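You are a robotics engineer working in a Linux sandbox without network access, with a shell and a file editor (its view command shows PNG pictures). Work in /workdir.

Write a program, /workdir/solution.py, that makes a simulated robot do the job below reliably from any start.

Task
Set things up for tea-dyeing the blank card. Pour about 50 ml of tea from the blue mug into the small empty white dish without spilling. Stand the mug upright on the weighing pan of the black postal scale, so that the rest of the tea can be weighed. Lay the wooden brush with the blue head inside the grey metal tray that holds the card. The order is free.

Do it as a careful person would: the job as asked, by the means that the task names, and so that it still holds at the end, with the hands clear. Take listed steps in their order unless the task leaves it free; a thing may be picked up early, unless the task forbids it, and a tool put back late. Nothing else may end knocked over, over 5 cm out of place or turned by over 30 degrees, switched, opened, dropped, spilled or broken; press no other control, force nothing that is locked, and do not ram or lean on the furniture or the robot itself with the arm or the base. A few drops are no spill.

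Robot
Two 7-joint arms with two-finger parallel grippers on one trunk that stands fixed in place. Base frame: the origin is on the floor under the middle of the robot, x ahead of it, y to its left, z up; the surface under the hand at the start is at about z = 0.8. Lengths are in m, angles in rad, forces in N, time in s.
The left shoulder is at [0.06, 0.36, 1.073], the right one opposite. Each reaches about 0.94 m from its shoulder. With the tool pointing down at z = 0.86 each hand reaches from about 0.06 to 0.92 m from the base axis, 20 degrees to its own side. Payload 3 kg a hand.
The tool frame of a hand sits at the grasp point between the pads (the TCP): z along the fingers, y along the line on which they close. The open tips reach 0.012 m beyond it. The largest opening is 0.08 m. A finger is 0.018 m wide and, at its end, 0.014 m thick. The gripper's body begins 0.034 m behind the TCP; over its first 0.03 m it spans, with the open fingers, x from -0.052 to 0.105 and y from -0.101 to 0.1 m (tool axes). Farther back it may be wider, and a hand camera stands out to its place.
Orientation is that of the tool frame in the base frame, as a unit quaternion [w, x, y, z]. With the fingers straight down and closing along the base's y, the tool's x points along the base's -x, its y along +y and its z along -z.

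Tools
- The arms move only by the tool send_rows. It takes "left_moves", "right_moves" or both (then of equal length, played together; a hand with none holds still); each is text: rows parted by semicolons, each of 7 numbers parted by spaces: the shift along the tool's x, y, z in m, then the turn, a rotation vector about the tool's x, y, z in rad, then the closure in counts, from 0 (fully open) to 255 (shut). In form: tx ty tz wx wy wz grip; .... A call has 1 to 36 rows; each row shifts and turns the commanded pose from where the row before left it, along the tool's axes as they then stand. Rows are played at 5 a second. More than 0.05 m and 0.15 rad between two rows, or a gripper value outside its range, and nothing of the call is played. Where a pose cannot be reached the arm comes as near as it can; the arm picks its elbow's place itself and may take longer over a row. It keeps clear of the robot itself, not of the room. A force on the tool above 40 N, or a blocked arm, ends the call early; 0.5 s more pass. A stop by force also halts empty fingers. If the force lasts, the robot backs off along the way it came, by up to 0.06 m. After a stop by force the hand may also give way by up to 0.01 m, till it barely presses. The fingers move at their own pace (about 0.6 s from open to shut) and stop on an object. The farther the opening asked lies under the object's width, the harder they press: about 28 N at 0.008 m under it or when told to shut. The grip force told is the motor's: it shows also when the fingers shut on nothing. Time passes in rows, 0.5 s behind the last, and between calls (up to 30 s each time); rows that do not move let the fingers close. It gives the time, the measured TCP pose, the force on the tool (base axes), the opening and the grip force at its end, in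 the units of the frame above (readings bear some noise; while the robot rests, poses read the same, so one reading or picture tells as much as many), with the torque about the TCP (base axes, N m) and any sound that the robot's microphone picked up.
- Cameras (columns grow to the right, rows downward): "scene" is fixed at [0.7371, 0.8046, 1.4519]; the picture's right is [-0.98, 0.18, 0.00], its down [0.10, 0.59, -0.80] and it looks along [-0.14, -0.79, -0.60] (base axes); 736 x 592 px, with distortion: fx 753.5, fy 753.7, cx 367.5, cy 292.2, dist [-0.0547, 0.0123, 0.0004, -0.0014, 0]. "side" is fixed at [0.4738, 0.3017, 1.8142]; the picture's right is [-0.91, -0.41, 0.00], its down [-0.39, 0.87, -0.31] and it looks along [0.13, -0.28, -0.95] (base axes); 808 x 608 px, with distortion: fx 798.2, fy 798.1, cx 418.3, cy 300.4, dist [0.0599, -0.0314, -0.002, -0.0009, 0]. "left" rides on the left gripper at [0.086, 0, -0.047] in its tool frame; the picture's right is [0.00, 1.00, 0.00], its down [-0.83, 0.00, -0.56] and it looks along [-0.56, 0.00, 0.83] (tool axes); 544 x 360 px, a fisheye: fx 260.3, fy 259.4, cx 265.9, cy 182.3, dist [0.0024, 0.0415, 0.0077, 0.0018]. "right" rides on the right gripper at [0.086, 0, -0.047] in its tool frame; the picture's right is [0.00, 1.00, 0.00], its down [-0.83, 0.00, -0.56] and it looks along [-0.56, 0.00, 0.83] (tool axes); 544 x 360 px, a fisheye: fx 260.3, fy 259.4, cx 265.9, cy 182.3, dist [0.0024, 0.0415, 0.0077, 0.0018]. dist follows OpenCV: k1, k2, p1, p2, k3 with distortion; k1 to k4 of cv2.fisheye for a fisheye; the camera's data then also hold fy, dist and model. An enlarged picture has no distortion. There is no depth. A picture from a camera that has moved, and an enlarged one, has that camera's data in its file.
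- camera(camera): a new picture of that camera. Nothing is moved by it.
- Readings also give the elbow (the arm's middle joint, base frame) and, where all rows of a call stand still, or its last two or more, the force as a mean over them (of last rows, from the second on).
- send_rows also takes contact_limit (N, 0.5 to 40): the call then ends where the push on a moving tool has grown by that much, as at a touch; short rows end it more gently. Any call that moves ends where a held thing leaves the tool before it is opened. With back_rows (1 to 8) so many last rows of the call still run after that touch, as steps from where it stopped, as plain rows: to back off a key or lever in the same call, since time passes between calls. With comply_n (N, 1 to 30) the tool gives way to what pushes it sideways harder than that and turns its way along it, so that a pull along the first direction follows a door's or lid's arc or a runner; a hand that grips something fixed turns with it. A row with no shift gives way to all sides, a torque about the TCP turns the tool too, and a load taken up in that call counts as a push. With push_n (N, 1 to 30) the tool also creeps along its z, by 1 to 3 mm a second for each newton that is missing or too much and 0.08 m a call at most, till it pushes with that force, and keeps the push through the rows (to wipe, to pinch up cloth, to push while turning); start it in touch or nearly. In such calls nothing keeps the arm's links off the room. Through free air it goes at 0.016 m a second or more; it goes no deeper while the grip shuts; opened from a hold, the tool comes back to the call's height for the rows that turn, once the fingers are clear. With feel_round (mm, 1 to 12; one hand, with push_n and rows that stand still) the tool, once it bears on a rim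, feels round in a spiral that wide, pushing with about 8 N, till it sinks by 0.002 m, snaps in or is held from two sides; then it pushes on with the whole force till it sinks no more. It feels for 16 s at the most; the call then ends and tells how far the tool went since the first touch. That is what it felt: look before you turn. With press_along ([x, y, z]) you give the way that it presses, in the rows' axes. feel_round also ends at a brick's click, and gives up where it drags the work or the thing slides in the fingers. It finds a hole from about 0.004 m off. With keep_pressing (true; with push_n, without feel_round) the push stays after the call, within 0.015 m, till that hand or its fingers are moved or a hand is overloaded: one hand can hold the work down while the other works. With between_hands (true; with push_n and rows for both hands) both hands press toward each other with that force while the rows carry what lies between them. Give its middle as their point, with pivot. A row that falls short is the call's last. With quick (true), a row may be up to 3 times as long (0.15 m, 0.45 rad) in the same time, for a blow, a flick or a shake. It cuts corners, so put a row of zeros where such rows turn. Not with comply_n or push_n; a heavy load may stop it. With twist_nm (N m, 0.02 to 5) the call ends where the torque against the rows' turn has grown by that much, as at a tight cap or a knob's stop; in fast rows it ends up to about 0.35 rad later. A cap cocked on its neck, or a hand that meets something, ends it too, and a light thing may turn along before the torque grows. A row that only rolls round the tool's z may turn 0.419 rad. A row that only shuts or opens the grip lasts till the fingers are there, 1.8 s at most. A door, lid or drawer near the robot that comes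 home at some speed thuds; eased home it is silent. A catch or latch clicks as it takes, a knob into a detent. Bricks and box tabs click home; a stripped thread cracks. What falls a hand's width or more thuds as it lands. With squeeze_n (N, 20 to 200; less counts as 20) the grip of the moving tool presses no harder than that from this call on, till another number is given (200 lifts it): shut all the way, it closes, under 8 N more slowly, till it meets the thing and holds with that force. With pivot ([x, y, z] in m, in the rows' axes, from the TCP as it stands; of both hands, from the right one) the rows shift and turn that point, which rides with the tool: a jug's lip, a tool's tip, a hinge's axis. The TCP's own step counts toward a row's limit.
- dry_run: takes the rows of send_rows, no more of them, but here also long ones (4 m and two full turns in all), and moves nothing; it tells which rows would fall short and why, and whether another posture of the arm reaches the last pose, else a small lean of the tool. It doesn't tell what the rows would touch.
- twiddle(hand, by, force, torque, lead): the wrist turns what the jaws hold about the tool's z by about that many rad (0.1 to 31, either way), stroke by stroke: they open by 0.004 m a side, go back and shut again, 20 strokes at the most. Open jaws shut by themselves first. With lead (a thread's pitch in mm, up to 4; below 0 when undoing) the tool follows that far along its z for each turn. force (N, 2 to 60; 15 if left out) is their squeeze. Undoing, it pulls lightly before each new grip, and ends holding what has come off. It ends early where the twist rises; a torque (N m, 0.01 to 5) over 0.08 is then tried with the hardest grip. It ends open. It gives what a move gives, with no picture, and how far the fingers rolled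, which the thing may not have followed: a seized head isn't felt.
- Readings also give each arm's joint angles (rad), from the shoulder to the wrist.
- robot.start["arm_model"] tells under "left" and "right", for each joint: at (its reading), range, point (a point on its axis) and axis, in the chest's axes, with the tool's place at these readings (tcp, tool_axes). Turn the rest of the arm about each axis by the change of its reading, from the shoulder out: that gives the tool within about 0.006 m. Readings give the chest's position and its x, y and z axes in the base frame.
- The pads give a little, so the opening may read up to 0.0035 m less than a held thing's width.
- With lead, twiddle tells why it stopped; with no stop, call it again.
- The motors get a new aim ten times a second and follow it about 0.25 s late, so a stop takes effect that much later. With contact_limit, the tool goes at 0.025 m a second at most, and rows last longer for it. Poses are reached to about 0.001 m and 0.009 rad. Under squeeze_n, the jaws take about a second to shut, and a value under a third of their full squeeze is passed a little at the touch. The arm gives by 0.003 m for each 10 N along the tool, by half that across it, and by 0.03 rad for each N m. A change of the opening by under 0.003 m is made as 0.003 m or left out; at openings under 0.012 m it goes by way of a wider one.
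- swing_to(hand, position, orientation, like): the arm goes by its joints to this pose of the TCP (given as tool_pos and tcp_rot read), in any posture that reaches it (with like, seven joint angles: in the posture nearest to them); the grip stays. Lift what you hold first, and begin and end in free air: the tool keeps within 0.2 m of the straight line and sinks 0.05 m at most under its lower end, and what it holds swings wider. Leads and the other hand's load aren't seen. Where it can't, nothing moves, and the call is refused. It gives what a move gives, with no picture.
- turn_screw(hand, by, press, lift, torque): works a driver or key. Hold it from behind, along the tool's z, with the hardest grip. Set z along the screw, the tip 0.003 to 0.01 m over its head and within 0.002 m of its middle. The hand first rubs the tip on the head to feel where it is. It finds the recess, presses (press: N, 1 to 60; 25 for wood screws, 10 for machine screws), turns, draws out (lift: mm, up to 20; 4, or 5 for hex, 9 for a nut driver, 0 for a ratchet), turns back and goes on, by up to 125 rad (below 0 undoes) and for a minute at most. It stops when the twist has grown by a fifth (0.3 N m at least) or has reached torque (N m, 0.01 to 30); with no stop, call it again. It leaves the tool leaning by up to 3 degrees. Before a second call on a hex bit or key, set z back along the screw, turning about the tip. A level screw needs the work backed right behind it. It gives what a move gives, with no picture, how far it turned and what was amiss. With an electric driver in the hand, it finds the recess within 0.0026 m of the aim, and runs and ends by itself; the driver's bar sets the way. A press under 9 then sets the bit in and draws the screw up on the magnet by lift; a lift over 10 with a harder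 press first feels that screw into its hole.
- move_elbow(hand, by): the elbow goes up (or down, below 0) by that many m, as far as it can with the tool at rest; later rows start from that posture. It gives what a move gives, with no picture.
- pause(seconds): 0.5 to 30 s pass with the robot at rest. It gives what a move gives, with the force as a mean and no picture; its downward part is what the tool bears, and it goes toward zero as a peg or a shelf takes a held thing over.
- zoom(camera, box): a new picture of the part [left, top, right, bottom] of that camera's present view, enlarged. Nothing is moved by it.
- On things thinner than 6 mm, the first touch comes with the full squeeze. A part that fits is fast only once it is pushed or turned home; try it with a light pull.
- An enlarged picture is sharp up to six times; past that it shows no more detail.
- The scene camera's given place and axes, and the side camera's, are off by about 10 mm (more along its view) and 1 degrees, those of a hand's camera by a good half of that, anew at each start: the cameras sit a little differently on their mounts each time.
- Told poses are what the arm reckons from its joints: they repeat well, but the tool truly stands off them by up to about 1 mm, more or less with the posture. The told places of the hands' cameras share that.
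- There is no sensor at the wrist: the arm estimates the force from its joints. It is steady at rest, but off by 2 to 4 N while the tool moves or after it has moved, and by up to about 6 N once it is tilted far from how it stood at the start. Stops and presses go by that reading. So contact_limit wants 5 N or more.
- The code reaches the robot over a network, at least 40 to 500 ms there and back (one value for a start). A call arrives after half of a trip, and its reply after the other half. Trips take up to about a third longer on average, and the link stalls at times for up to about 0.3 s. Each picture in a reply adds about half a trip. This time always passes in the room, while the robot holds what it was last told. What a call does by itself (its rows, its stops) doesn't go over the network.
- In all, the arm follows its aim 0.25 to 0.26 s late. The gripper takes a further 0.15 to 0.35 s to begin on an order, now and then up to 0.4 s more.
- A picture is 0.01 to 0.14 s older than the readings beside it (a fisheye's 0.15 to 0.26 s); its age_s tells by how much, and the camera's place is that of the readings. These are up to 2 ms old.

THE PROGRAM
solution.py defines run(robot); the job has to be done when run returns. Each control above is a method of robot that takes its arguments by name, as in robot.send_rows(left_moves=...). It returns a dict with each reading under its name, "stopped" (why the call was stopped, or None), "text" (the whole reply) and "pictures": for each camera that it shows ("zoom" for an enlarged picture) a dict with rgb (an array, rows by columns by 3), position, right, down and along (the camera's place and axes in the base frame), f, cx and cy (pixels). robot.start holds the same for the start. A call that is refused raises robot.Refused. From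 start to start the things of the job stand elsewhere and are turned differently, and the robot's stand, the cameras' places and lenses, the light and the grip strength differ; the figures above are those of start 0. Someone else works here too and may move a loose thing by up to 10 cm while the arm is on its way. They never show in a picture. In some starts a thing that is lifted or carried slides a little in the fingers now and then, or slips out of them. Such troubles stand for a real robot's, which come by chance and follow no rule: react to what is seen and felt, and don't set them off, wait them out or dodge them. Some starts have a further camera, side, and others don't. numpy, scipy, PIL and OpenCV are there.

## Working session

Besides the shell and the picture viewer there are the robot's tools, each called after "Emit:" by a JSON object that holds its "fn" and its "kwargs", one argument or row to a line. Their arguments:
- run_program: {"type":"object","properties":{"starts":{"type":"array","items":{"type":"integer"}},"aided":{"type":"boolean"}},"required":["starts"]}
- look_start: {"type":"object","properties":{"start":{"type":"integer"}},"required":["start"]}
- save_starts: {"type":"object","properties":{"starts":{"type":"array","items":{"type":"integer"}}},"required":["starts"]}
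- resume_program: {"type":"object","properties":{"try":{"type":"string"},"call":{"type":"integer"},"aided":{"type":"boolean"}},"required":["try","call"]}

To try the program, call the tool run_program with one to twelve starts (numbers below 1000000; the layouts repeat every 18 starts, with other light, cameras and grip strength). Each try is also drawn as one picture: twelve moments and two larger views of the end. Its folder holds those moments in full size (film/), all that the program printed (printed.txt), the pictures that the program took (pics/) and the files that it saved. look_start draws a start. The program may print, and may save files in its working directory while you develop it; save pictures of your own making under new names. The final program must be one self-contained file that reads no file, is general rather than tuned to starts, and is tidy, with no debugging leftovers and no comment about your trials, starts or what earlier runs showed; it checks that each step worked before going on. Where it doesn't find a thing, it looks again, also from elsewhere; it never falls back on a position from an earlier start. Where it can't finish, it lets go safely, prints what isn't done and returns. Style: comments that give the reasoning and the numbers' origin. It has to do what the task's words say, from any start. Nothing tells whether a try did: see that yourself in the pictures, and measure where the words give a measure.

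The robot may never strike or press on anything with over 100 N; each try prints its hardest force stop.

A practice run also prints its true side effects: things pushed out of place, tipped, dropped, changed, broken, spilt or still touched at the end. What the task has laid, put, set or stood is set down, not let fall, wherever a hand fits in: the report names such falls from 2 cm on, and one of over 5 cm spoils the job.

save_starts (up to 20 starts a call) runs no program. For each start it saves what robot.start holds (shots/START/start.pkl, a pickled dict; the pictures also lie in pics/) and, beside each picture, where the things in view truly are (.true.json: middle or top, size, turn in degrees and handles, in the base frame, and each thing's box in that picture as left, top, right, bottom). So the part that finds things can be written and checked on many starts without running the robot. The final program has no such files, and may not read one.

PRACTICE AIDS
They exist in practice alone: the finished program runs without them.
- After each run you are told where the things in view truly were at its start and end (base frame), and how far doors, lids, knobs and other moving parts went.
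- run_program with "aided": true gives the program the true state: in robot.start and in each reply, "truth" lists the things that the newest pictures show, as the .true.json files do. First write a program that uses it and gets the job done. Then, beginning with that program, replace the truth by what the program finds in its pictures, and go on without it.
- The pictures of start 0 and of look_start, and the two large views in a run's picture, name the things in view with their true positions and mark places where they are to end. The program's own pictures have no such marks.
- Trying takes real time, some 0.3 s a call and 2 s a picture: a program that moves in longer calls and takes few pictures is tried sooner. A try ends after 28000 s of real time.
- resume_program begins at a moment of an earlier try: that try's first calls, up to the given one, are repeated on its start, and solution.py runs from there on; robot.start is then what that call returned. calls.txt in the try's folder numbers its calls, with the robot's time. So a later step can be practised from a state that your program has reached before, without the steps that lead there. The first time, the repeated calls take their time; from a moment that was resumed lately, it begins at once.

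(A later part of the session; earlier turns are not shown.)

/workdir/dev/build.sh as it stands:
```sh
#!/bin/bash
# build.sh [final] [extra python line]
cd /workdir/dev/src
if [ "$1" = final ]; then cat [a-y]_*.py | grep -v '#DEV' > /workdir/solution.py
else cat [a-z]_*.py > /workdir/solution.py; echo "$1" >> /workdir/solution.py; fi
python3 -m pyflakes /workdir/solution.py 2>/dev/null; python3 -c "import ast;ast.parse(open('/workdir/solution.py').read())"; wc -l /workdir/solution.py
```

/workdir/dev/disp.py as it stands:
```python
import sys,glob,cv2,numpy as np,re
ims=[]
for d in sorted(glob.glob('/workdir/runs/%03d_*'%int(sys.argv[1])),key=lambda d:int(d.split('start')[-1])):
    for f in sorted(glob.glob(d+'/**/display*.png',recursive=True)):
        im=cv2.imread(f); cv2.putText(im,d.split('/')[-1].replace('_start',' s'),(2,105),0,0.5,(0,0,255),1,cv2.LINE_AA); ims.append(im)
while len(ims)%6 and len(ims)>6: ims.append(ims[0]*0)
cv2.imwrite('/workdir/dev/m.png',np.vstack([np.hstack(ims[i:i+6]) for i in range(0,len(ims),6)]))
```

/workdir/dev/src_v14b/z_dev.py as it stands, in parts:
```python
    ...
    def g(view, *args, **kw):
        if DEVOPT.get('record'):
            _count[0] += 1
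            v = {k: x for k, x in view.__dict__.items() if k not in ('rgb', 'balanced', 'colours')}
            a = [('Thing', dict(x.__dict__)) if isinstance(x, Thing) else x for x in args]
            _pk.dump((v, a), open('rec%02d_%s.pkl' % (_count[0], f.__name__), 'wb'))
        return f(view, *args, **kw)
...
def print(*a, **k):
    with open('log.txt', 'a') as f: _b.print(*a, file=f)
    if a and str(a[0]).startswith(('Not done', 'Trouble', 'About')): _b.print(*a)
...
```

Emit:
{"fn": "run_program", "kwargs": {
  "starts": [16216,7216,5416,4,16204,7215,9006,10800]
}}

```text
start 16216: the program ran to its end; ended at 118 s after 82 calls; force stops 0; side effects: none; picture: runs/070_start16216/film.png
truly, at the start (base frame, m): mug middle [0.86, 0.109, 0.847], turned -168.0 degrees; dye dish middle [0.58, 0.124, 0.815], turned -90.0 degrees; postal scale pan top [0.628, 0.264, 0.818], turned -90.0 degrees; paste brush middle [0.815, -0.101, 0.806], turned -143.0 degrees; dyeing tray top [0.61, -0.056, 0.802], turned -90.0 degrees; postal scale tare button middle [0.524, 0.209, 0.819], slid to -0.0 (shut 0.0, open 0.002); postal scale middle [0.61, 0.264, 0.809], turned -90.0 degrees; dyeing tray middle [0.61, -0.056, 0.807], turned -90.0 degrees; blank dyeing card middle [0.61, -0.056, 0.802], turned -87.0 degrees; sponge middle [0.59, -0.35, 0.816]; spray bottle trigger middle [0.83, -0.276, 0.98], turned to -0.0 degrees (shut 0.0, open 20.0); wax pellet middle [0.629, 0.401, 0.805], turned -39.0 degrees; wax pellet middle [0.651, 0.404, 0.805], turned 29.0 degrees; wax pellet middle [0.631, 0.423, 0.805], turned -56.0 degrees; wax pellet middle [0.669, 0.406, 0.805], turned 97.0 degrees; wax pellet middle [0.649, 0.424, 0.805], turned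 12.0 degrees
truly, at the end (base frame, m): mug middle [0.604, 0.266, 0.865], turned 168.0 degrees; dye dish middle [0.58, 0.124, 0.815], turned -90.0 degrees; postal scale pan top [0.628, 0.264, 0.818], turned -90.0 degrees; paste brush middle [0.815, -0.101, 0.806], turned -143.0 degrees; dyeing tray top [0.61, -0.056, 0.802], turned -90.0 degrees; bee seal die middle [0.55, 0.51, 0.844], turned -90.0 degrees; sponge middle [0.59, -0.35, 0.816]; stone tile middle [0.56, 0.62, 0.804], turned -90.0 degrees; wax pellet middle [0.631, 0.423, 0.805], turned -56.0 degrees; wax pellet middle [0.633, 0.442, 0.805], turned -73.0 degrees; wax pellet middle [0.629, 0.401, 0.805], turned -39.0 degrees; wax pellet middle [0.634, 0.457, 0.805], turned -90.0 degrees; postal scale tare button middle [0.524, 0.209, 0.819], slid to -0.0 (shut 0.0, open 0.002); wax pellet middle [0.647, 0.454, 0.805], turned -22.0 degrees; wax pellet middle [0.647, 0.439, 0.805], turned -5.0 degrees; wax pellet middle [0.649, 0.424, 0.805], turned 12.0 degrees
truly, parts that move: postal scale tare button slides from 0 (shut) to 2 (open) mm: -0 at the start, -0 to -0 on the way, -0 at the end; spray bottle trigger turns from 0 (shut) to 20 (open) degrees: -0 at the start, -0 to -0 on the way, -0 at the end; right supply cupboard door turns from 0 (shut) to 108 (open) degrees: 0 at the start, 0 to 0 on the way, 0 at the end

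start 7216: the program ran to its end; ended at 145 s after 81 calls; force stops 0; side effects: none; picture: runs/070_start7216/film.png
truly, at the start (base frame, m): mug middle [0.86, 0.109, 0.847], turned -168.0 degrees; dye dish middle [0.58, 0.124, 0.815], turned -90.0 degrees; postal scale pan top [0.628, 0.264, 0.818], turned -90.0 degrees; paste brush middle [0.815, -0.101, 0.806], turned -143.0 degrees; dyeing tray top [0.61, -0.056, 0.802], turned -90.0 degrees; postal scale middle [0.61, 0.264, 0.809], turned -90.0 degrees; postal scale tare button middle [0.524, 0.209, 0.819], slid to -0.0 (shut 0.0, open 0.002); wax pellet middle [0.629, 0.401, 0.805], turned -39.0 degrees; wax pellet middle [0.651, 0.404, 0.805], turned 29.0 degrees; wax pellet middle [0.631, 0.423, 0.805], turned -56.0 degrees; wax pellet middle [0.669, 0.406, 0.805], turned 97.0 degrees; wax pellet middle [0.649, 0.424, 0.805], turned 12.0 degrees; wax pellet middle [0.671, 0.422, 0.805], turned 80.0 degrees; wax pellet tray middle [0.65, 0.43, 0.806], turned -90.0 degrees; wax pellet middle [0.633, 0.442, 0.805], turned -73.0 degrees; wax pellet middle [0.647, 0.439, 0.805], turned -5.0 degrees
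truly, at the end (base frame, m): mug middle [0.61, 0.253, 0.865], turned -148.0 degrees; dye dish middle [0.58, 0.124, 0.815], turned -90.0 degrees; postal scale pan top [0.628, 0.264, 0.818], turned -90.0 degrees; paste brush middle [0.815, -0.101, 0.806], turned -143.0 degrees; dyeing tray top [0.61, -0.056, 0.802], turned -90.0 degrees; bee seal die middle [0.55, 0.51, 0.844], turned -90.0 degrees; sponge middle [0.59, -0.35, 0.816]; stone tile middle [0.56, 0.62, 0.804], turned -90.0 degrees; postal scale tare button middle [0.524, 0.209, 0.819], slid to -0.0 (shut 0.0, open 0.002); wax pellet middle [0.647, 0.439, 0.805], turned -5.0 degrees; wax pellet tray middle [0.65, 0.43, 0.806], turned -90.0 degrees; postal scale middle [0.61, 0.264, 0.809], turned -90.0 degrees; wax pellet middle [0.672, 0.436, 0.805], turned 63.0 degrees; wax pellet middle [0.669, 0.406, 0.805], turned 97.0 degrees; wax pellet middle [0.671, 0.422, 0.805], turned 80.0 degrees; wax warmer switch middle [0.689, 0.56, 0.822], turned to 8.0 degrees (shut 8.0, open -8.0)
truly, parts that move: postal scale tare button slides from 0 (shut) to 2 (open) mm: -0 at the start, -0 to -0 on the way, -0 at the end; spray bottle trigger turns from 0 (shut) to 20 (open) degrees: -0 at the start, -0 to -0 on the way, -0 at the end; right supply cupboard door turns from 0 (shut) to 108 (open) degrees: 0 at the start, 0 to 0 on the way, 0 at the end; wax warmer switch turns from 8 (shut) to -8 (open) degrees: 8 at the start, 8 to 8 on the way, 8 at the end

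start 5416: the program ran to its end; ended at 125 s after 80 calls; force stops 0; side effects: none; picture: runs/070_start5416/film.png
truly, at the start (base frame, m): mug middle [0.86, 0.109, 0.847], turned -168.0 degrees; dye dish middle [0.58, 0.124, 0.815], turned -90.0 degrees; postal scale pan top [0.628, 0.264, 0.818], turned -90.0 degrees; paste brush middle [0.815, -0.101, 0.806], turned -143.0 degrees; dyeing tray top [0.61, -0.056, 0.802], turned -90.0 degrees; spray bottle trigger middle [0.83, -0.276, 0.98], turned to -0.0 degrees (shut 0.0, open 20.0); postal scale tare button middle [0.524, 0.209, 0.819], slid to -0.0 (shut 0.0, open 0.002); postal scale middle [0.61, 0.264, 0.809], turned -90.0 degrees; wax pellet middle [0.629, 0.401, 0.805], turned -39.0 degrees; bee seal die middle [0.55, 0.51, 0.844], turned -90.0 degrees; wax pellet middle [0.651, 0.404, 0.805], turned 29.0 degrees; wax pellet middle [0.631, 0.423, 0.805], turned -56.0 degrees; spray bottle middle [0.83, -0.307, 0.912], turned -90.0 degrees; wax pellet middle [0.649, 0.424, 0.805], turned 12.0 degrees; wax pellet middle [0.669, 0.406, 0.805], turned 97.0 degrees; wax pellet middle [0.633, 0.442, 0.805], turned -73.0 degrees
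truly, at the end (base frame, m): mug middle [0.611, 0.256, 0.865], turned -156.0 degrees; dye dish middle [0.58, 0.124, 0.815], turned -90.0 degrees; postal scale pan top [0.628, 0.264, 0.818], turned -90.0 degrees; paste brush middle [0.815, -0.101, 0.806], turned -143.0 degrees; dyeing tray top [0.61, -0.056, 0.802], turned -90.0 degrees; bee seal die middle [0.55, 0.51, 0.844], turned -90.0 degrees; sponge middle [0.59, -0.35, 0.816]; stone tile middle [0.56, 0.62, 0.804], turned -90.0 degrees; wax pellet middle [0.631, 0.423, 0.805], turned -56.0 degrees; wax pellet middle [0.633, 0.442, 0.805], turned -73.0 degrees; wax pellet middle [0.629, 0.401, 0.805], turned -39.0 degrees; postal scale tare button middle [0.524, 0.209, 0.819], slid to -0.0 (shut 0.0, open 0.002); wax pellet middle [0.647, 0.439, 0.805], turned -5.0 degrees; wax pellet middle [0.649, 0.424, 0.805], turned 12.0 degrees; wax pellet tray middle [0.65, 0.43, 0.806], turned -90.0 degrees; wax pellet middle [0.651, 0.404, 0.805], turned 29.0 degrees
truly, parts that move: spray bottle trigger turns from 0 (shut) to 20 (open) degrees: -0 at the start, -0 to -0 on the way, -0 at the end; postal scale tare button slides from 0 (shut) to 2 (open) mm: -0 at the start, -0 to -0 on the way, -0 at the end; right supply cupboard door turns from 0 (shut) to 108 (open) degrees: 0 at the start, 0 to 0 on the way, 0 at the end

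start 4: the program ran to its end; ended at 149 s after 81 calls; force stops 0; side effects: none; picture: runs/070_start4/film.png
truly, at the start (base frame, m): mug middle [0.81, -0.167, 0.847], turned 153.0 degrees; dye dish middle [0.53, 0.045, 0.815], turned -90.0 degrees; postal scale pan top [0.578, 0.185, 0.818], turned -90.0 degrees; paste brush middle [0.71, -0.215, 0.806], turned -90.0 degrees; dyeing tray top [0.56, -0.135, 0.802], turned -90.0 degrees; spray bottle trigger middle [0.78, -0.354, 0.98], turned to -0.0 degrees (shut 0.0, open 20.0); postal scale middle [0.56, 0.185, 0.809], turned -90.0 degrees; sponge middle [0.54, -0.35, 0.816]; postal scale tare button middle [0.474, 0.13, 0.819], slid to -0.0 (shut 0.0, open 0.002); spray bottle middle [0.78, -0.385, 0.912], turned -90.0 degrees; wax pellet middle [0.579, 0.401, 0.805], turned -39.0 degrees; wax pellet middle [0.601, 0.404, 0.805], turned 29.0 degrees; dyeing tray middle [0.56, -0.135, 0.807], turned -90.0 degrees; blank dyeing card middle [0.56, -0.135, 0.802], turned -87.0 degrees; wax pellet middle [0.619, 0.406, 0.805], turned 97.0 degrees; paste tin middle [0.79, 0.265, 0.811], turned -90.0 degrees
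truly, at the end (base frame, m): mug middle [0.561, 0.176, 0.865], turned -161.0 degrees; dye dish middle [0.53, 0.045, 0.815], turned -90.0 degrees; postal scale pan top [0.578, 0.185, 0.818], turned -90.0 degrees; paste brush middle [0.71, -0.215, 0.806], turned -90.0 degrees; dyeing tray top [0.56, -0.135, 0.802], turned -90.0 degrees; bee seal die middle [0.5, 0.51, 0.844], turned -90.0 degrees; sponge middle [0.54, -0.35, 0.816]; wax pellet middle [0.581, 0.423, 0.805], turned -56.0 degrees; wax pellet middle [0.583, 0.442, 0.805], turned -73.0 degrees; wax pellet middle [0.584, 0.457, 0.805], turned -90.0 degrees; wax pellet middle [0.579, 0.401, 0.805], turned -39.0 degrees; stone tile middle [0.51, 0.62, 0.804], turned -90.0 degrees; wax pellet middle [0.597, 0.454, 0.805], turned -22.0 degrees; wax pellet middle [0.597, 0.439, 0.805], turned -5.0 degrees; wax pellet middle [0.599, 0.424, 0.805], turned 12.0 degrees; wax pellet tray middle [0.6, 0.43, 0.806], turned -90.0 degrees
truly, parts that move: spray bottle trigger turns from 0 (shut) to 20 (open) degrees: -0 at the start, -0 to -0 on the way, -0 at the end; postal scale tare button slides from 0 (shut) to 2 (open) mm: -0 at the start, -0 to -0 on the way, -0 at the end

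start 16204: the program ran to its end; ended at 128 s after 84 calls; force stops 0; side effects: none; picture: runs/070_start16204/film.png
truly, at the start (base frame, m): mug middle [0.81, -0.167, 0.847], turned 153.0 degrees; dye dish middle [0.53, 0.045, 0.815], turned -90.0 degrees; postal scale pan top [0.578, 0.185, 0.818], turned -90.0 degrees; paste brush middle [0.71, -0.215, 0.806], turned -90.0 degrees; dyeing tray top [0.56, -0.135, 0.802], turned -90.0 degrees; spray bottle trigger middle [0.78, -0.354, 0.98], turned to -0.0 degrees (shut 0.0, open 20.0); sponge middle [0.54, -0.35, 0.816]; spray bottle middle [0.78, -0.385, 0.912], turned -90.0 degrees; postal scale middle [0.56, 0.185, 0.809], turned -90.0 degrees; dyeing tray middle [0.56, -0.135, 0.807], turned -90.0 degrees; blank dyeing card middle [0.56, -0.135, 0.802], turned -87.0 degrees; postal scale tare button middle [0.474, 0.13, 0.819], slid to -0.0 (shut 0.0, open 0.002); paste tin middle [0.79, 0.265, 0.811], turned -90.0 degrees; wax pellet middle [0.579, 0.401, 0.805], turned -39.0 degrees; wax pellet middle [0.601, 0.404, 0.805], turned 29.0 degrees; wax pellet middle [0.619, 0.406, 0.805], turned 97.0 degrees
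truly, at the end (base frame, m): mug middle [0.561, 0.181, 0.865], turned -169.0 degrees; dye dish middle [0.53, 0.045, 0.815], turned -90.0 degrees; postal scale pan top [0.578, 0.185, 0.818], turned -90.0 degrees; paste brush middle [0.71, -0.215, 0.806], turned -90.0 degrees; dyeing tray top [0.56, -0.135, 0.802], turned -90.0 degrees; bee seal die middle [0.5, 0.51, 0.844], turned -90.0 degrees; sponge middle [0.54, -0.35, 0.816]; wax pellet middle [0.579, 0.401, 0.805], turned -39.0 degrees; stone tile middle [0.51, 0.62, 0.804], turned -90.0 degrees; wax pellet tray middle [0.6, 0.43, 0.806], turned -90.0 degrees; wax pellet middle [0.601, 0.404, 0.805], turned 29.0 degrees; dyeing tray middle [0.56, -0.135, 0.807], turned -90.0 degrees; blank dyeing card middle [0.56, -0.135, 0.802], turned -87.0 degrees; wax warmer switch middle [0.639, 0.56, 0.822], turned to 8.0 degrees (shut 8.0, open -8.0); spray bottle trigger middle [0.78, -0.354, 0.98], turned to -0.0 degrees (shut 0.0, open 20.0); postal scale middle [0.56, 0.185, 0.809], turned -90.0 degrees
truly, parts that move: spray bottle trigger turns from 0 (shut) to 20 (open) degrees: -0 at the start, -0 to -0 on the way, -0 at the end; postal scale tare button slides from 0 (shut) to 2 (open) mm: -0 at the start, -0 to -0 on the way, -0 at the end; wax warmer switch turns from 8 (shut) to -8 (open) degrees: 8 at the start, 8 to 8 on the way, 8 at the end; left supply cupboard door turns from 0 (shut) to 108 (open) degrees: 0 at the start, 0 to 0 on the way, 0 at the end; right supply cupboard door turns from 0 (shut) to 108 (open) degrees: 0 at the start, 0 to 0 on the way, 0 at the end

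start 7215: the program ran to its end; ended at 121 s after 81 calls; force stops 0; side effects: none; picture: runs/070_start7215/film.png
truly, at the start (base frame, m): mug middle [0.763, 0.085, 0.847], turned 168.0 degrees; dye dish middle [0.526, 0.08, 0.815], turned -90.0 degrees; postal scale pan top [0.574, 0.22, 0.818], turned -90.0 degrees; paste brush middle [0.706, -0.119, 0.806], turned 58.0 degrees; dyeing tray top [0.502, -0.14, 0.802], turned -101.0 degrees; dyeing tray middle [0.502, -0.14, 0.807], turned -101.0 degrees; blank dyeing card middle [0.502, -0.14, 0.802], turned -98.0 degrees; spray bottle trigger middle [0.776, -0.319, 0.98], turned to -0.0 degrees (shut 0.0, open 20.0); postal scale middle [0.556, 0.22, 0.809], turned -90.0 degrees; postal scale tare button middle [0.47, 0.165, 0.819], slid to -0.0 (shut 0.0, open 0.002); sponge middle [0.49, -0.35, 0.816]; wax pellet middle [0.569, 0.406, 0.805], turned 97.0 degrees; wax pellet middle [0.551, 0.404, 0.805], turned 29.0 degrees; wax pellet middle [0.529, 0.401, 0.805], turned -39.0 degrees; wax pellet middle [0.571, 0.422, 0.805], turned 80.0 degrees; paste tin middle [0.786, 0.3, 0.811], turned -90.0 degrees
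truly, at the end (base frame, m): mug middle [0.562, 0.228, 0.865], turned 147.0 degrees; dye dish middle [0.526, 0.08, 0.815], turned -90.0 degrees; postal scale pan top [0.574, 0.22, 0.818], turned -90.0 degrees; paste brush middle [0.706, -0.119, 0.806], turned 58.0 degrees; dyeing tray top [0.502, -0.14, 0.802], turned -101.0 degrees; bee seal die middle [0.45, 0.51, 0.844], turned -90.0 degrees; sponge middle [0.49, -0.35, 0.816]; wax pellet middle [0.533, 0.442, 0.805], turned -73.0 degrees; wax pellet middle [0.531, 0.423, 0.805], turned -56.0 degrees; wax pellet middle [0.534, 0.457, 0.805], turned -90.0 degrees; wax pellet middle [0.529, 0.401, 0.805], turned -39.0 degrees; wax pellet middle [0.547, 0.454, 0.805], turned -22.0 degrees; wax pellet middle [0.547, 0.439, 0.805], turned -5.0 degrees; wax pellet middle [0.549, 0.424, 0.805], turned 12.0 degrees; wax pellet tray middle [0.55, 0.43, 0.806], turned -90.0 degrees; wax pellet middle [0.551, 0.404, 0.805], turned 29.0 degrees
truly, parts that move: spray bottle trigger turns from 0 (shut) to 20 (open) degrees: -0 at the start, -0 to -0 on the way, -0 at the end; postal scale tare button slides from 0 (shut) to 2 (open) mm: -0 at the start, -0 to -0 on the way, -0 at the end; right supply cupboard door turns from 0 (shut) to 108 (open) degrees: 0 at the start, 0 to 0 on the way, 0 at the end

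start 9006: the program ran to its end; ended at 116 s after 74 calls; force stops 0; side effects: none; picture: runs/070_start9006/film.png
truly, at the start (base frame, m): mug middle [0.813, -0.008, 0.847], turned -162.0 degrees; dye dish middle [0.53, 0.018, 0.815], turned -90.0 degrees; postal scale pan top [0.578, 0.158, 0.818], turned -90.0 degrees; paste brush middle [0.764, -0.216, 0.806], turned -57.0 degrees; dyeing tray top [0.56, -0.162, 0.802], turned -90.0 degrees; dyeing tray middle [0.56, -0.162, 0.807], turned -90.0 degrees; blank dyeing card middle [0.56, -0.162, 0.802], turned -87.0 degrees; sponge middle [0.54, -0.35, 0.816]; spray bottle trigger middle [0.78, -0.382, 0.98], turned to -0.0 degrees (shut 0.0, open 20.0); postal scale middle [0.56, 0.158, 0.809], turned -90.0 degrees; postal scale tare button middle [0.474, 0.103, 0.819], slid to -0.0 (shut 0.0, open 0.002); spray bottle middle [0.78, -0.413, 0.912], turned -90.0 degrees; wax pellet middle [0.579, 0.401, 0.805], turned -39.0 degrees; wax pellet middle [0.601, 0.404, 0.805], turned 29.0 degrees; wax pellet middle [0.619, 0.406, 0.805], turned 97.0 degrees; wax pellet middle [0.581, 0.423, 0.805], turned -56.0 degrees
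truly, at the end (base frame, m): mug middle [0.567, 0.145, 0.865], turned -127.0 degrees; dye dish middle [0.53, 0.018, 0.815], turned -90.0 degrees; postal scale pan top [0.578, 0.158, 0.818], turned -90.0 degrees; paste brush middle [0.764, -0.216, 0.806], turned -57.0 degrees; dyeing tray top [0.56, -0.162, 0.802], turned -90.0 degrees; bee seal die middle [0.5, 0.51, 0.844], turned -90.0 degrees; sponge middle [0.54, -0.35, 0.816]; stone tile middle [0.51, 0.62, 0.804], turned -90.0 degrees; wax pellet tray middle [0.6, 0.43, 0.806], turned -90.0 degrees; dyeing tray middle [0.56, -0.162, 0.807], turned -90.0 degrees; blank dyeing card middle [0.56, -0.162, 0.802], turned -87.0 degrees; wax warmer switch middle [0.639, 0.56, 0.822], turned to 8.0 degrees (shut 8.0, open -8.0); spray bottle trigger middle [0.78, -0.382, 0.98], turned to -0.0 degrees (shut 0.0, open 20.0); melting spoon middle [0.7, 0.618, 0.852], turned -90.0 degrees
truly, parts that move: spray bottle trigger turns from 0 (shut) to 20 (open) degrees: -0 at the start, -0 to -0 on the way, -0 at the end; postal scale tare button slides from 0 (shut) to 2 (open) mm: -0 at the start, -0 to -0 on the way, -0 at the end; wax warmer switch turns from 8 (shut) to -8 (open) degrees: 8 at the start, 8 to 8 on the way, 8 at the end; right supply cupboard door turns from 0 (shut) to 108 (open) degrees: 0 at the start, 0 to 0 on the way, 0 at the end; left supply cupboard door turns from 0 (shut) to 108 (open) degrees: 0 at the start, 0 to 0 on the way, 0 at the end

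start 10800: the program ran to its end; ended at 127 s after 83 calls; force stops 0; side effects: none; picture: runs/070_start10800/film.png
truly, at the start (base frame, m): mug middle [0.818, 0.122, 0.847], turned 172.0 degrees; dye dish middle [0.579, 0.077, 0.815], turned 157.0 degrees; postal scale pan top [0.676, 0.27, 0.818], turned -90.0 degrees; paste brush middle [0.86, -0.074, 0.806], turned 66.0 degrees; dyeing tray top [0.63, -0.087, 0.802], turned 3.0 degrees; spray bottle trigger middle [0.878, -0.269, 0.98], turned to -0.0 degrees (shut 0.0, open 20.0); postal scale tare button middle [0.572, 0.215, 0.819], slid to -0.0 (shut 0.0, open 0.002); postal scale middle [0.658, 0.27, 0.809], turned -90.0 degrees; sponge middle [0.59, -0.3, 0.816]; dyeing tray middle [0.63, -0.087, 0.807], turned 3.0 degrees; blank dyeing card middle [0.63, -0.087, 0.802], turned 6.0 degrees; wax pellet middle [0.629, 0.451, 0.805], turned -39.0 degrees; wax pellet middle [0.651, 0.454, 0.805], turned 29.0 degrees; spray bottle middle [0.878, -0.3, 0.912], turned -90.0 degrees; wax pellet middle [0.632, 0.473, 0.805], turned -56.0 degrees; wax pellet middle [0.669, 0.456, 0.805], turned 97.0 degrees
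truly, at the end (base frame, m): mug middle [0.658, 0.27, 0.865], turned 171.0 degrees; dye dish middle [0.579, 0.077, 0.815], turned 157.0 degrees; postal scale pan top [0.676, 0.27, 0.818], turned -90.0 degrees; paste brush middle [0.86, -0.074, 0.806], turned 66.0 degrees; dyeing tray top [0.63, -0.087, 0.802], turned 3.0 degrees; bee seal die middle [0.55, 0.56, 0.844], turned -90.0 degrees; sponge middle [0.59, -0.3, 0.816]; wax pellet middle [0.649, 0.474, 0.805], turned 12.0 degrees; wax pellet middle [0.647, 0.489, 0.805], turned -5.0 degrees; wax pellet middle [0.651, 0.454, 0.805], turned 29.0 degrees; wax pellet middle [0.647, 0.504, 0.805], turned -22.0 degrees; wax pellet tray middle [0.65, 0.48, 0.806], turned -90.0 degrees; stone tile middle [0.56, 0.67, 0.804], turned -90.0 degrees; wax pellet middle [0.669, 0.456, 0.805], turned 97.0 degrees; postal scale tare button middle [0.572, 0.215, 0.819], slid to -0.0 (shut 0.0, open 0.002); wax pellet middle [0.671, 0.472, 0.805], turned 80.0 degrees
truly, parts that move: spray bottle trigger turns from 0 (shut) to 20 (open) degrees: -0 at the start, -0 to -0 on the way, -0 at the end; postal scale tare button slides from 0 (shut) to 2 (open) mm: -0 at the start, -0 to -0 on the way, -0 at the end; right supply cupboard door turns from 0 (shut) to 108 (open) degrees: 0 at the start, 0 to 0 on the way, 0 at the end
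```

```bash
cd /workdir/dev; python3 disp.py 070; python3 - <<'E'
import glob,re,numpy as np
for f in sorted(glob.glob('/workdir/runs/070*/log.txt')):
    L=open(f).read().split('\n'); ns=[];zs=[];sw=[]
    for a,b in zip(L,L[1:]):
        if a.startswith('mugfit') and b.startswith('  held'):
            ns.append(int(a.split()[-2])); g=re.findall(r'\[([^\]]*)\]',b); zs.append(float(g[0].split()[2])); sw.append(float(g[1].split()[1]))
    print(f.split('/')[3],'N',min(ns),max(ns),'z',zs,'swing',max(np.abs(sw)))
    print('    ',[l for l in L if l.startswith(('pinch ','pour','volume'))])
E
```

```text
070_start10800 N 36 42 z [-16.1, -15.5, -15.4, -16.2, -15.2, -15.5, -15.2, -15.6, -15.0, -14.7, -15.3, -15.4, -15.2, -15.2, -14.8, -15.1, -14.5, -14.9, -14.7] swing 1.2
     ['pinch left 0.58 [0.822 0.084 0.879] [ 0.14 -0.05 -0.99] True', 'volume 180.1 poured 0.0', 'pinch left 0.24 [0.83  0.082 0.879] [ 0.2  -0.03 -0.98] True', 'pour 61.1 [42.2 60.4  2. ]', 'volume 128.4 poured 51.7']
070_start16204 N 35 46 z [-15.7, -15.8, -15.7, -15.8, -14.6, -14.5, -14.3, -14.2, -14.0, -12.9, -13.1, -13.6, -13.4, -14.7, -13.7, -13.5, -13.8, -14.0, -13.2] swing 3.4
     ['pinch right 0.71 [ 0.821 -0.136  0.879] [ 0.34  0.   -0.94] True', 'volume 180.1 poured 0.0', 'pinch right 0.75 [ 0.818 -0.137  0.879] [ 0.29  0.08 -0.96] True', 'pour 71.7 [42.2 60.4  0.5]', 'volume 132.1 poured 48.0']
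070_start16216 N 25 30 z [-10.2, -9.7, -9.1, -9.3, -9.8, -8.2, -8.8, -9.0, -9.8, -10.0, -10.3, -8.8, -8.7, -9.5, -9.3, -9.4, -9.8, -8.8] swing 1.6
     ['pinch left 0.94 [0.868 0.076 0.879] [ 0.37 -0.13 -0.92] True', 'volume 181.0 poured 0.0', 'pinch left 1.49 [0.887 0.075 0.884] [ 0.51  0.09 -0.85] True', 'pour 58.2 [42.  60.2  3.1]', 'volume 133.0 poured 48.0']
070_start4 N 31 35 z [-17.6, -16.8, -17.1, -17.2, -17.2, -17.5, -17.1, -16.4, -16.5, -17.0, -16.9, -16.5, -16.5, -16.3, -16.7, -16.0, -16.6, -17.0] swing 1.3
     ['pinch right 1.17 [ 0.823 -0.139  0.879] [ 0.15  0.01 -0.99] True', 'volume 177.3 poured 0.0', 'pinch right 0.99 [ 0.825 -0.137  0.879] [ 0.15  0.01 -0.99] True', 'pour 85.9 [42.9 60.8  1.1]', 'volume 123.8 poured 53.6']
070_start5416 N 30 33 z [-15.1, -15.4, -15.2, -15.5, -15.4, -15.8, -14.8, -14.3, -14.8, -15.4, -15.3, -16.0, -15.8, -16.1, -14.9, -14.9, -15.0] swing 1.5
     ['pinch left 0.85 [0.868 0.077 0.879] [ 0.38 -0.07 -0.92] True', 'volume 181.0 poured 0.0', 'pinch left 1.42 [0.864 0.078 0.879] [ 0.31 -0.14 -0.94] True', 'pour 62.4 [42.  60.2  0.9]', 'volume 133.9 poured 47.1']
070_start7215 N 30 32 z [-15.9, -15.0, -15.3, -14.7, -14.5, -14.8, -14.0, -14.3, -14.1, -14.1, -14.5, -11.9, -14.3, -14.8, -14.7, -11.3, -14.4, -14.5] swing 2.0
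     ['pinch left 0.9 [0.786 0.041 0.879] [ 0.39  0.   -0.92] True', 'volume 180.1 poured 0.0', 'pinch left 0.56 [0.782 0.043 0.879] [ 0.34  0.   -0.94] True', 'pour 61.6 [42.2 60.4  1.5]', 'volume 133.0 poured 47.1']
070_start7216 N 31 46 z [-17.8, -17.6, -16.8, -16.2, -16.0, -16.5, -16.0, -16.0, -15.4, -13.4, -13.4, -13.6, -13.7, -13.3, -13.5, -13.2, -13.0, -14.0] swing 8.2
     ['pinch left 1.74 [0.86  0.079 0.881] [ 0.38 -0.22 -0.9 ] True', 'volume 178.3 poured 0.0', 'pinch left 1.35 [0.86  0.08  0.881] [ 0.38 -0.22 -0.9 ] True', 'pour 69.9 [42.6 60.7  1.9]', 'volume 124.7 poured 53.6']
070_start9006 N 36 43 z [-15.9, -15.5, -15.3, -15.8, -15.5, -14.8, -14.6, -15.4, -15.1, -15.0, -15.8, -15.1, -15.2, -15.5] swing 1.5
     ['pinch right 0.91 [0.82  0.035 0.879] [ 0.39  0.03 -0.92] True', 'volume 179.2 poured 0.0', 'pinch right 0.61 [0.821 0.035 0.879] [ 0.38  0.1  -0.92] True', 'pour 62.8 [42.4 60.5  1.8]', 'volume 128.4 poured 50.8']
```

View /workdir/dev/m.png

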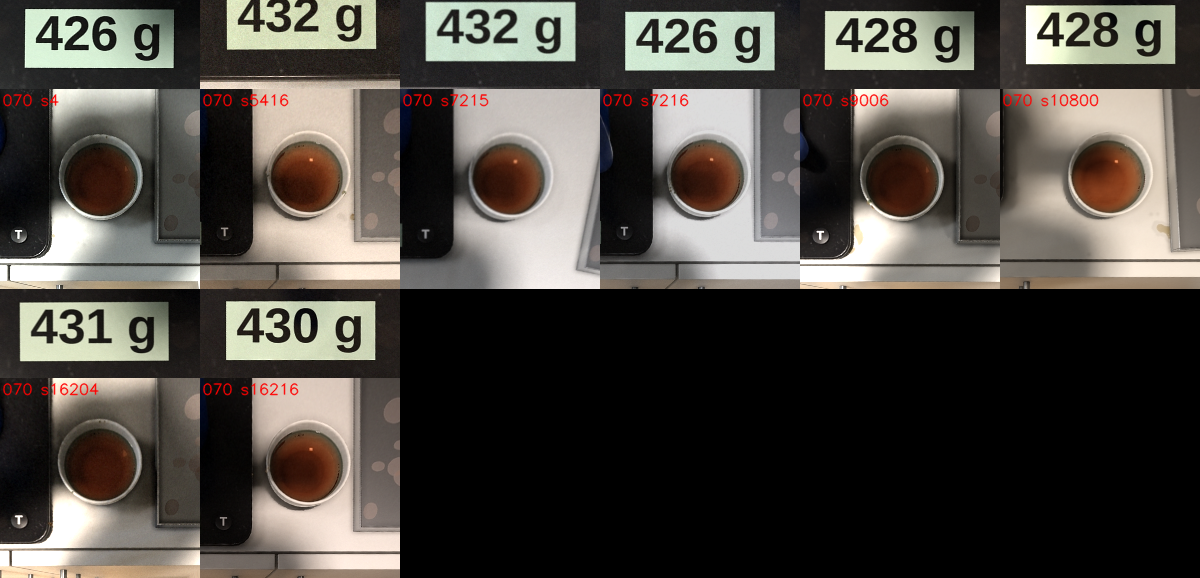

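View /workdir/runs/068_start16211/film.png

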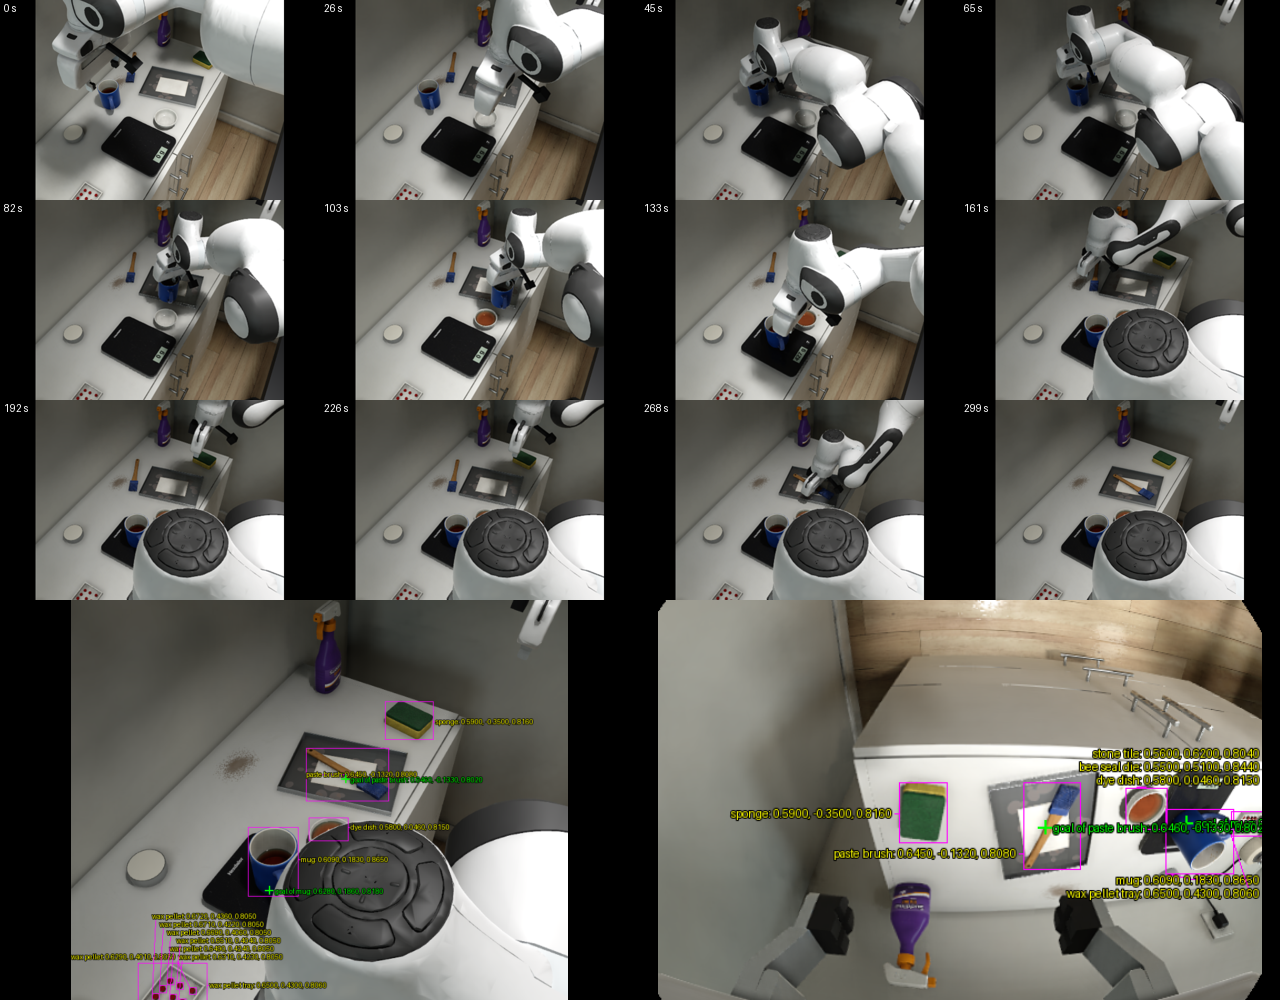

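```bash
cd /workdir/dev; ./build.sh final; cp ../solution.py final_v5.py; rm -rf src_v14b src_v15; cp -r src src_v15; awk 'length>120' ../solution.py; grep -n -i "dev\b\|DEVOPT\|open(\|pickle\|truth" ../solution.py; diff final_v4.py final_v5.py
```

```text
2019 /workdir/solution.py
939a940,945
>     def view_from(self, pose):
>         """The camera's field of view with the tool in that pose."""
>         right, down, along = (pose[:3, :3] @ CAMERA_AXES).T
>         told = {"position": placed(pose, CAMERA_PLACE), "right": right, "down": down, "along": along}
>         return View({**self.robot.start["pictures"][self.name], **told}, (), self.mount)
> 
1363c1369
<         return self.tools(self.tilts + 0.75 * np.clip(droop, 0.0, 0.1) * deepest / deepest[-1], held)
---
>         return self.tools(self.tilts + 0.75 * max(droop, 0.0) * deepest / deepest[-1], held)
1436c1442
<             held = np.linalg.inv(pinch)
---
>             held, view = np.linalg.inv(pinch), arm.view_from(pinch)
1449a1456,1458
>                     # With the rim out of view and the foot behind the handle, a slide couldn't be measured.
>                     outline = mug_outline(view, np.eye(4), mug.yaw - lip, pinch[:3, 3])
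>                     cost += penalty(view.shows(view.pixels(outline[0]), 12).sum(), 25, 32)
1546a1556,1563
>     def droop(self):
>         """How far the held mug has tipped toward its lip since it was pinched."""
>         return step_between(self.pinched, self.arm.held)[4]
> 
>     def fit_to_pour(self, depth=FIRM_DEPTH):
>         """Between the whole pads the mug droops by up to 0.07 rad; far more, and the hold can't be trusted."""
>         return self.hangs_well(depth) and abs(self.droop()) < 0.12
> 
1551c1568
<         if best is None or not room.carry(arm, best[3].mug(0.0), lambda: self.hangs_well(FIRM_DEPTH)):
---
>         if best is None or not room.carry(arm, best[3].mug(0.0), self.fit_to_pour):
1556c1573
<         firm = arm.play(glide(arm.pose, poses[0], 0.06) + poses + poses[-1:]) and self.hangs_well(FIRM_DEPTH - 0.003)
---
>         firm = arm.play(glide(arm.pose, poses[0], 0.06) + poses + poses[-1:]) and self.fit_to_pour(FIRM_DEPTH - 0.003)
1559c1576
<             poses = pour.stream(arm.held, step_between(self.pinched, arm.held)[4])
---
>             poses = pour.stream(arm.held, self.droop())
1626c1643
<             if (not self.pouring or (self.hangs_well(FIRM_DEPTH) and self.pour())) and self.take_to_scale():
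---
>             if (not self.pouring or (self.fit_to_pour() and self.pour())) and self.take_to_scale():
```

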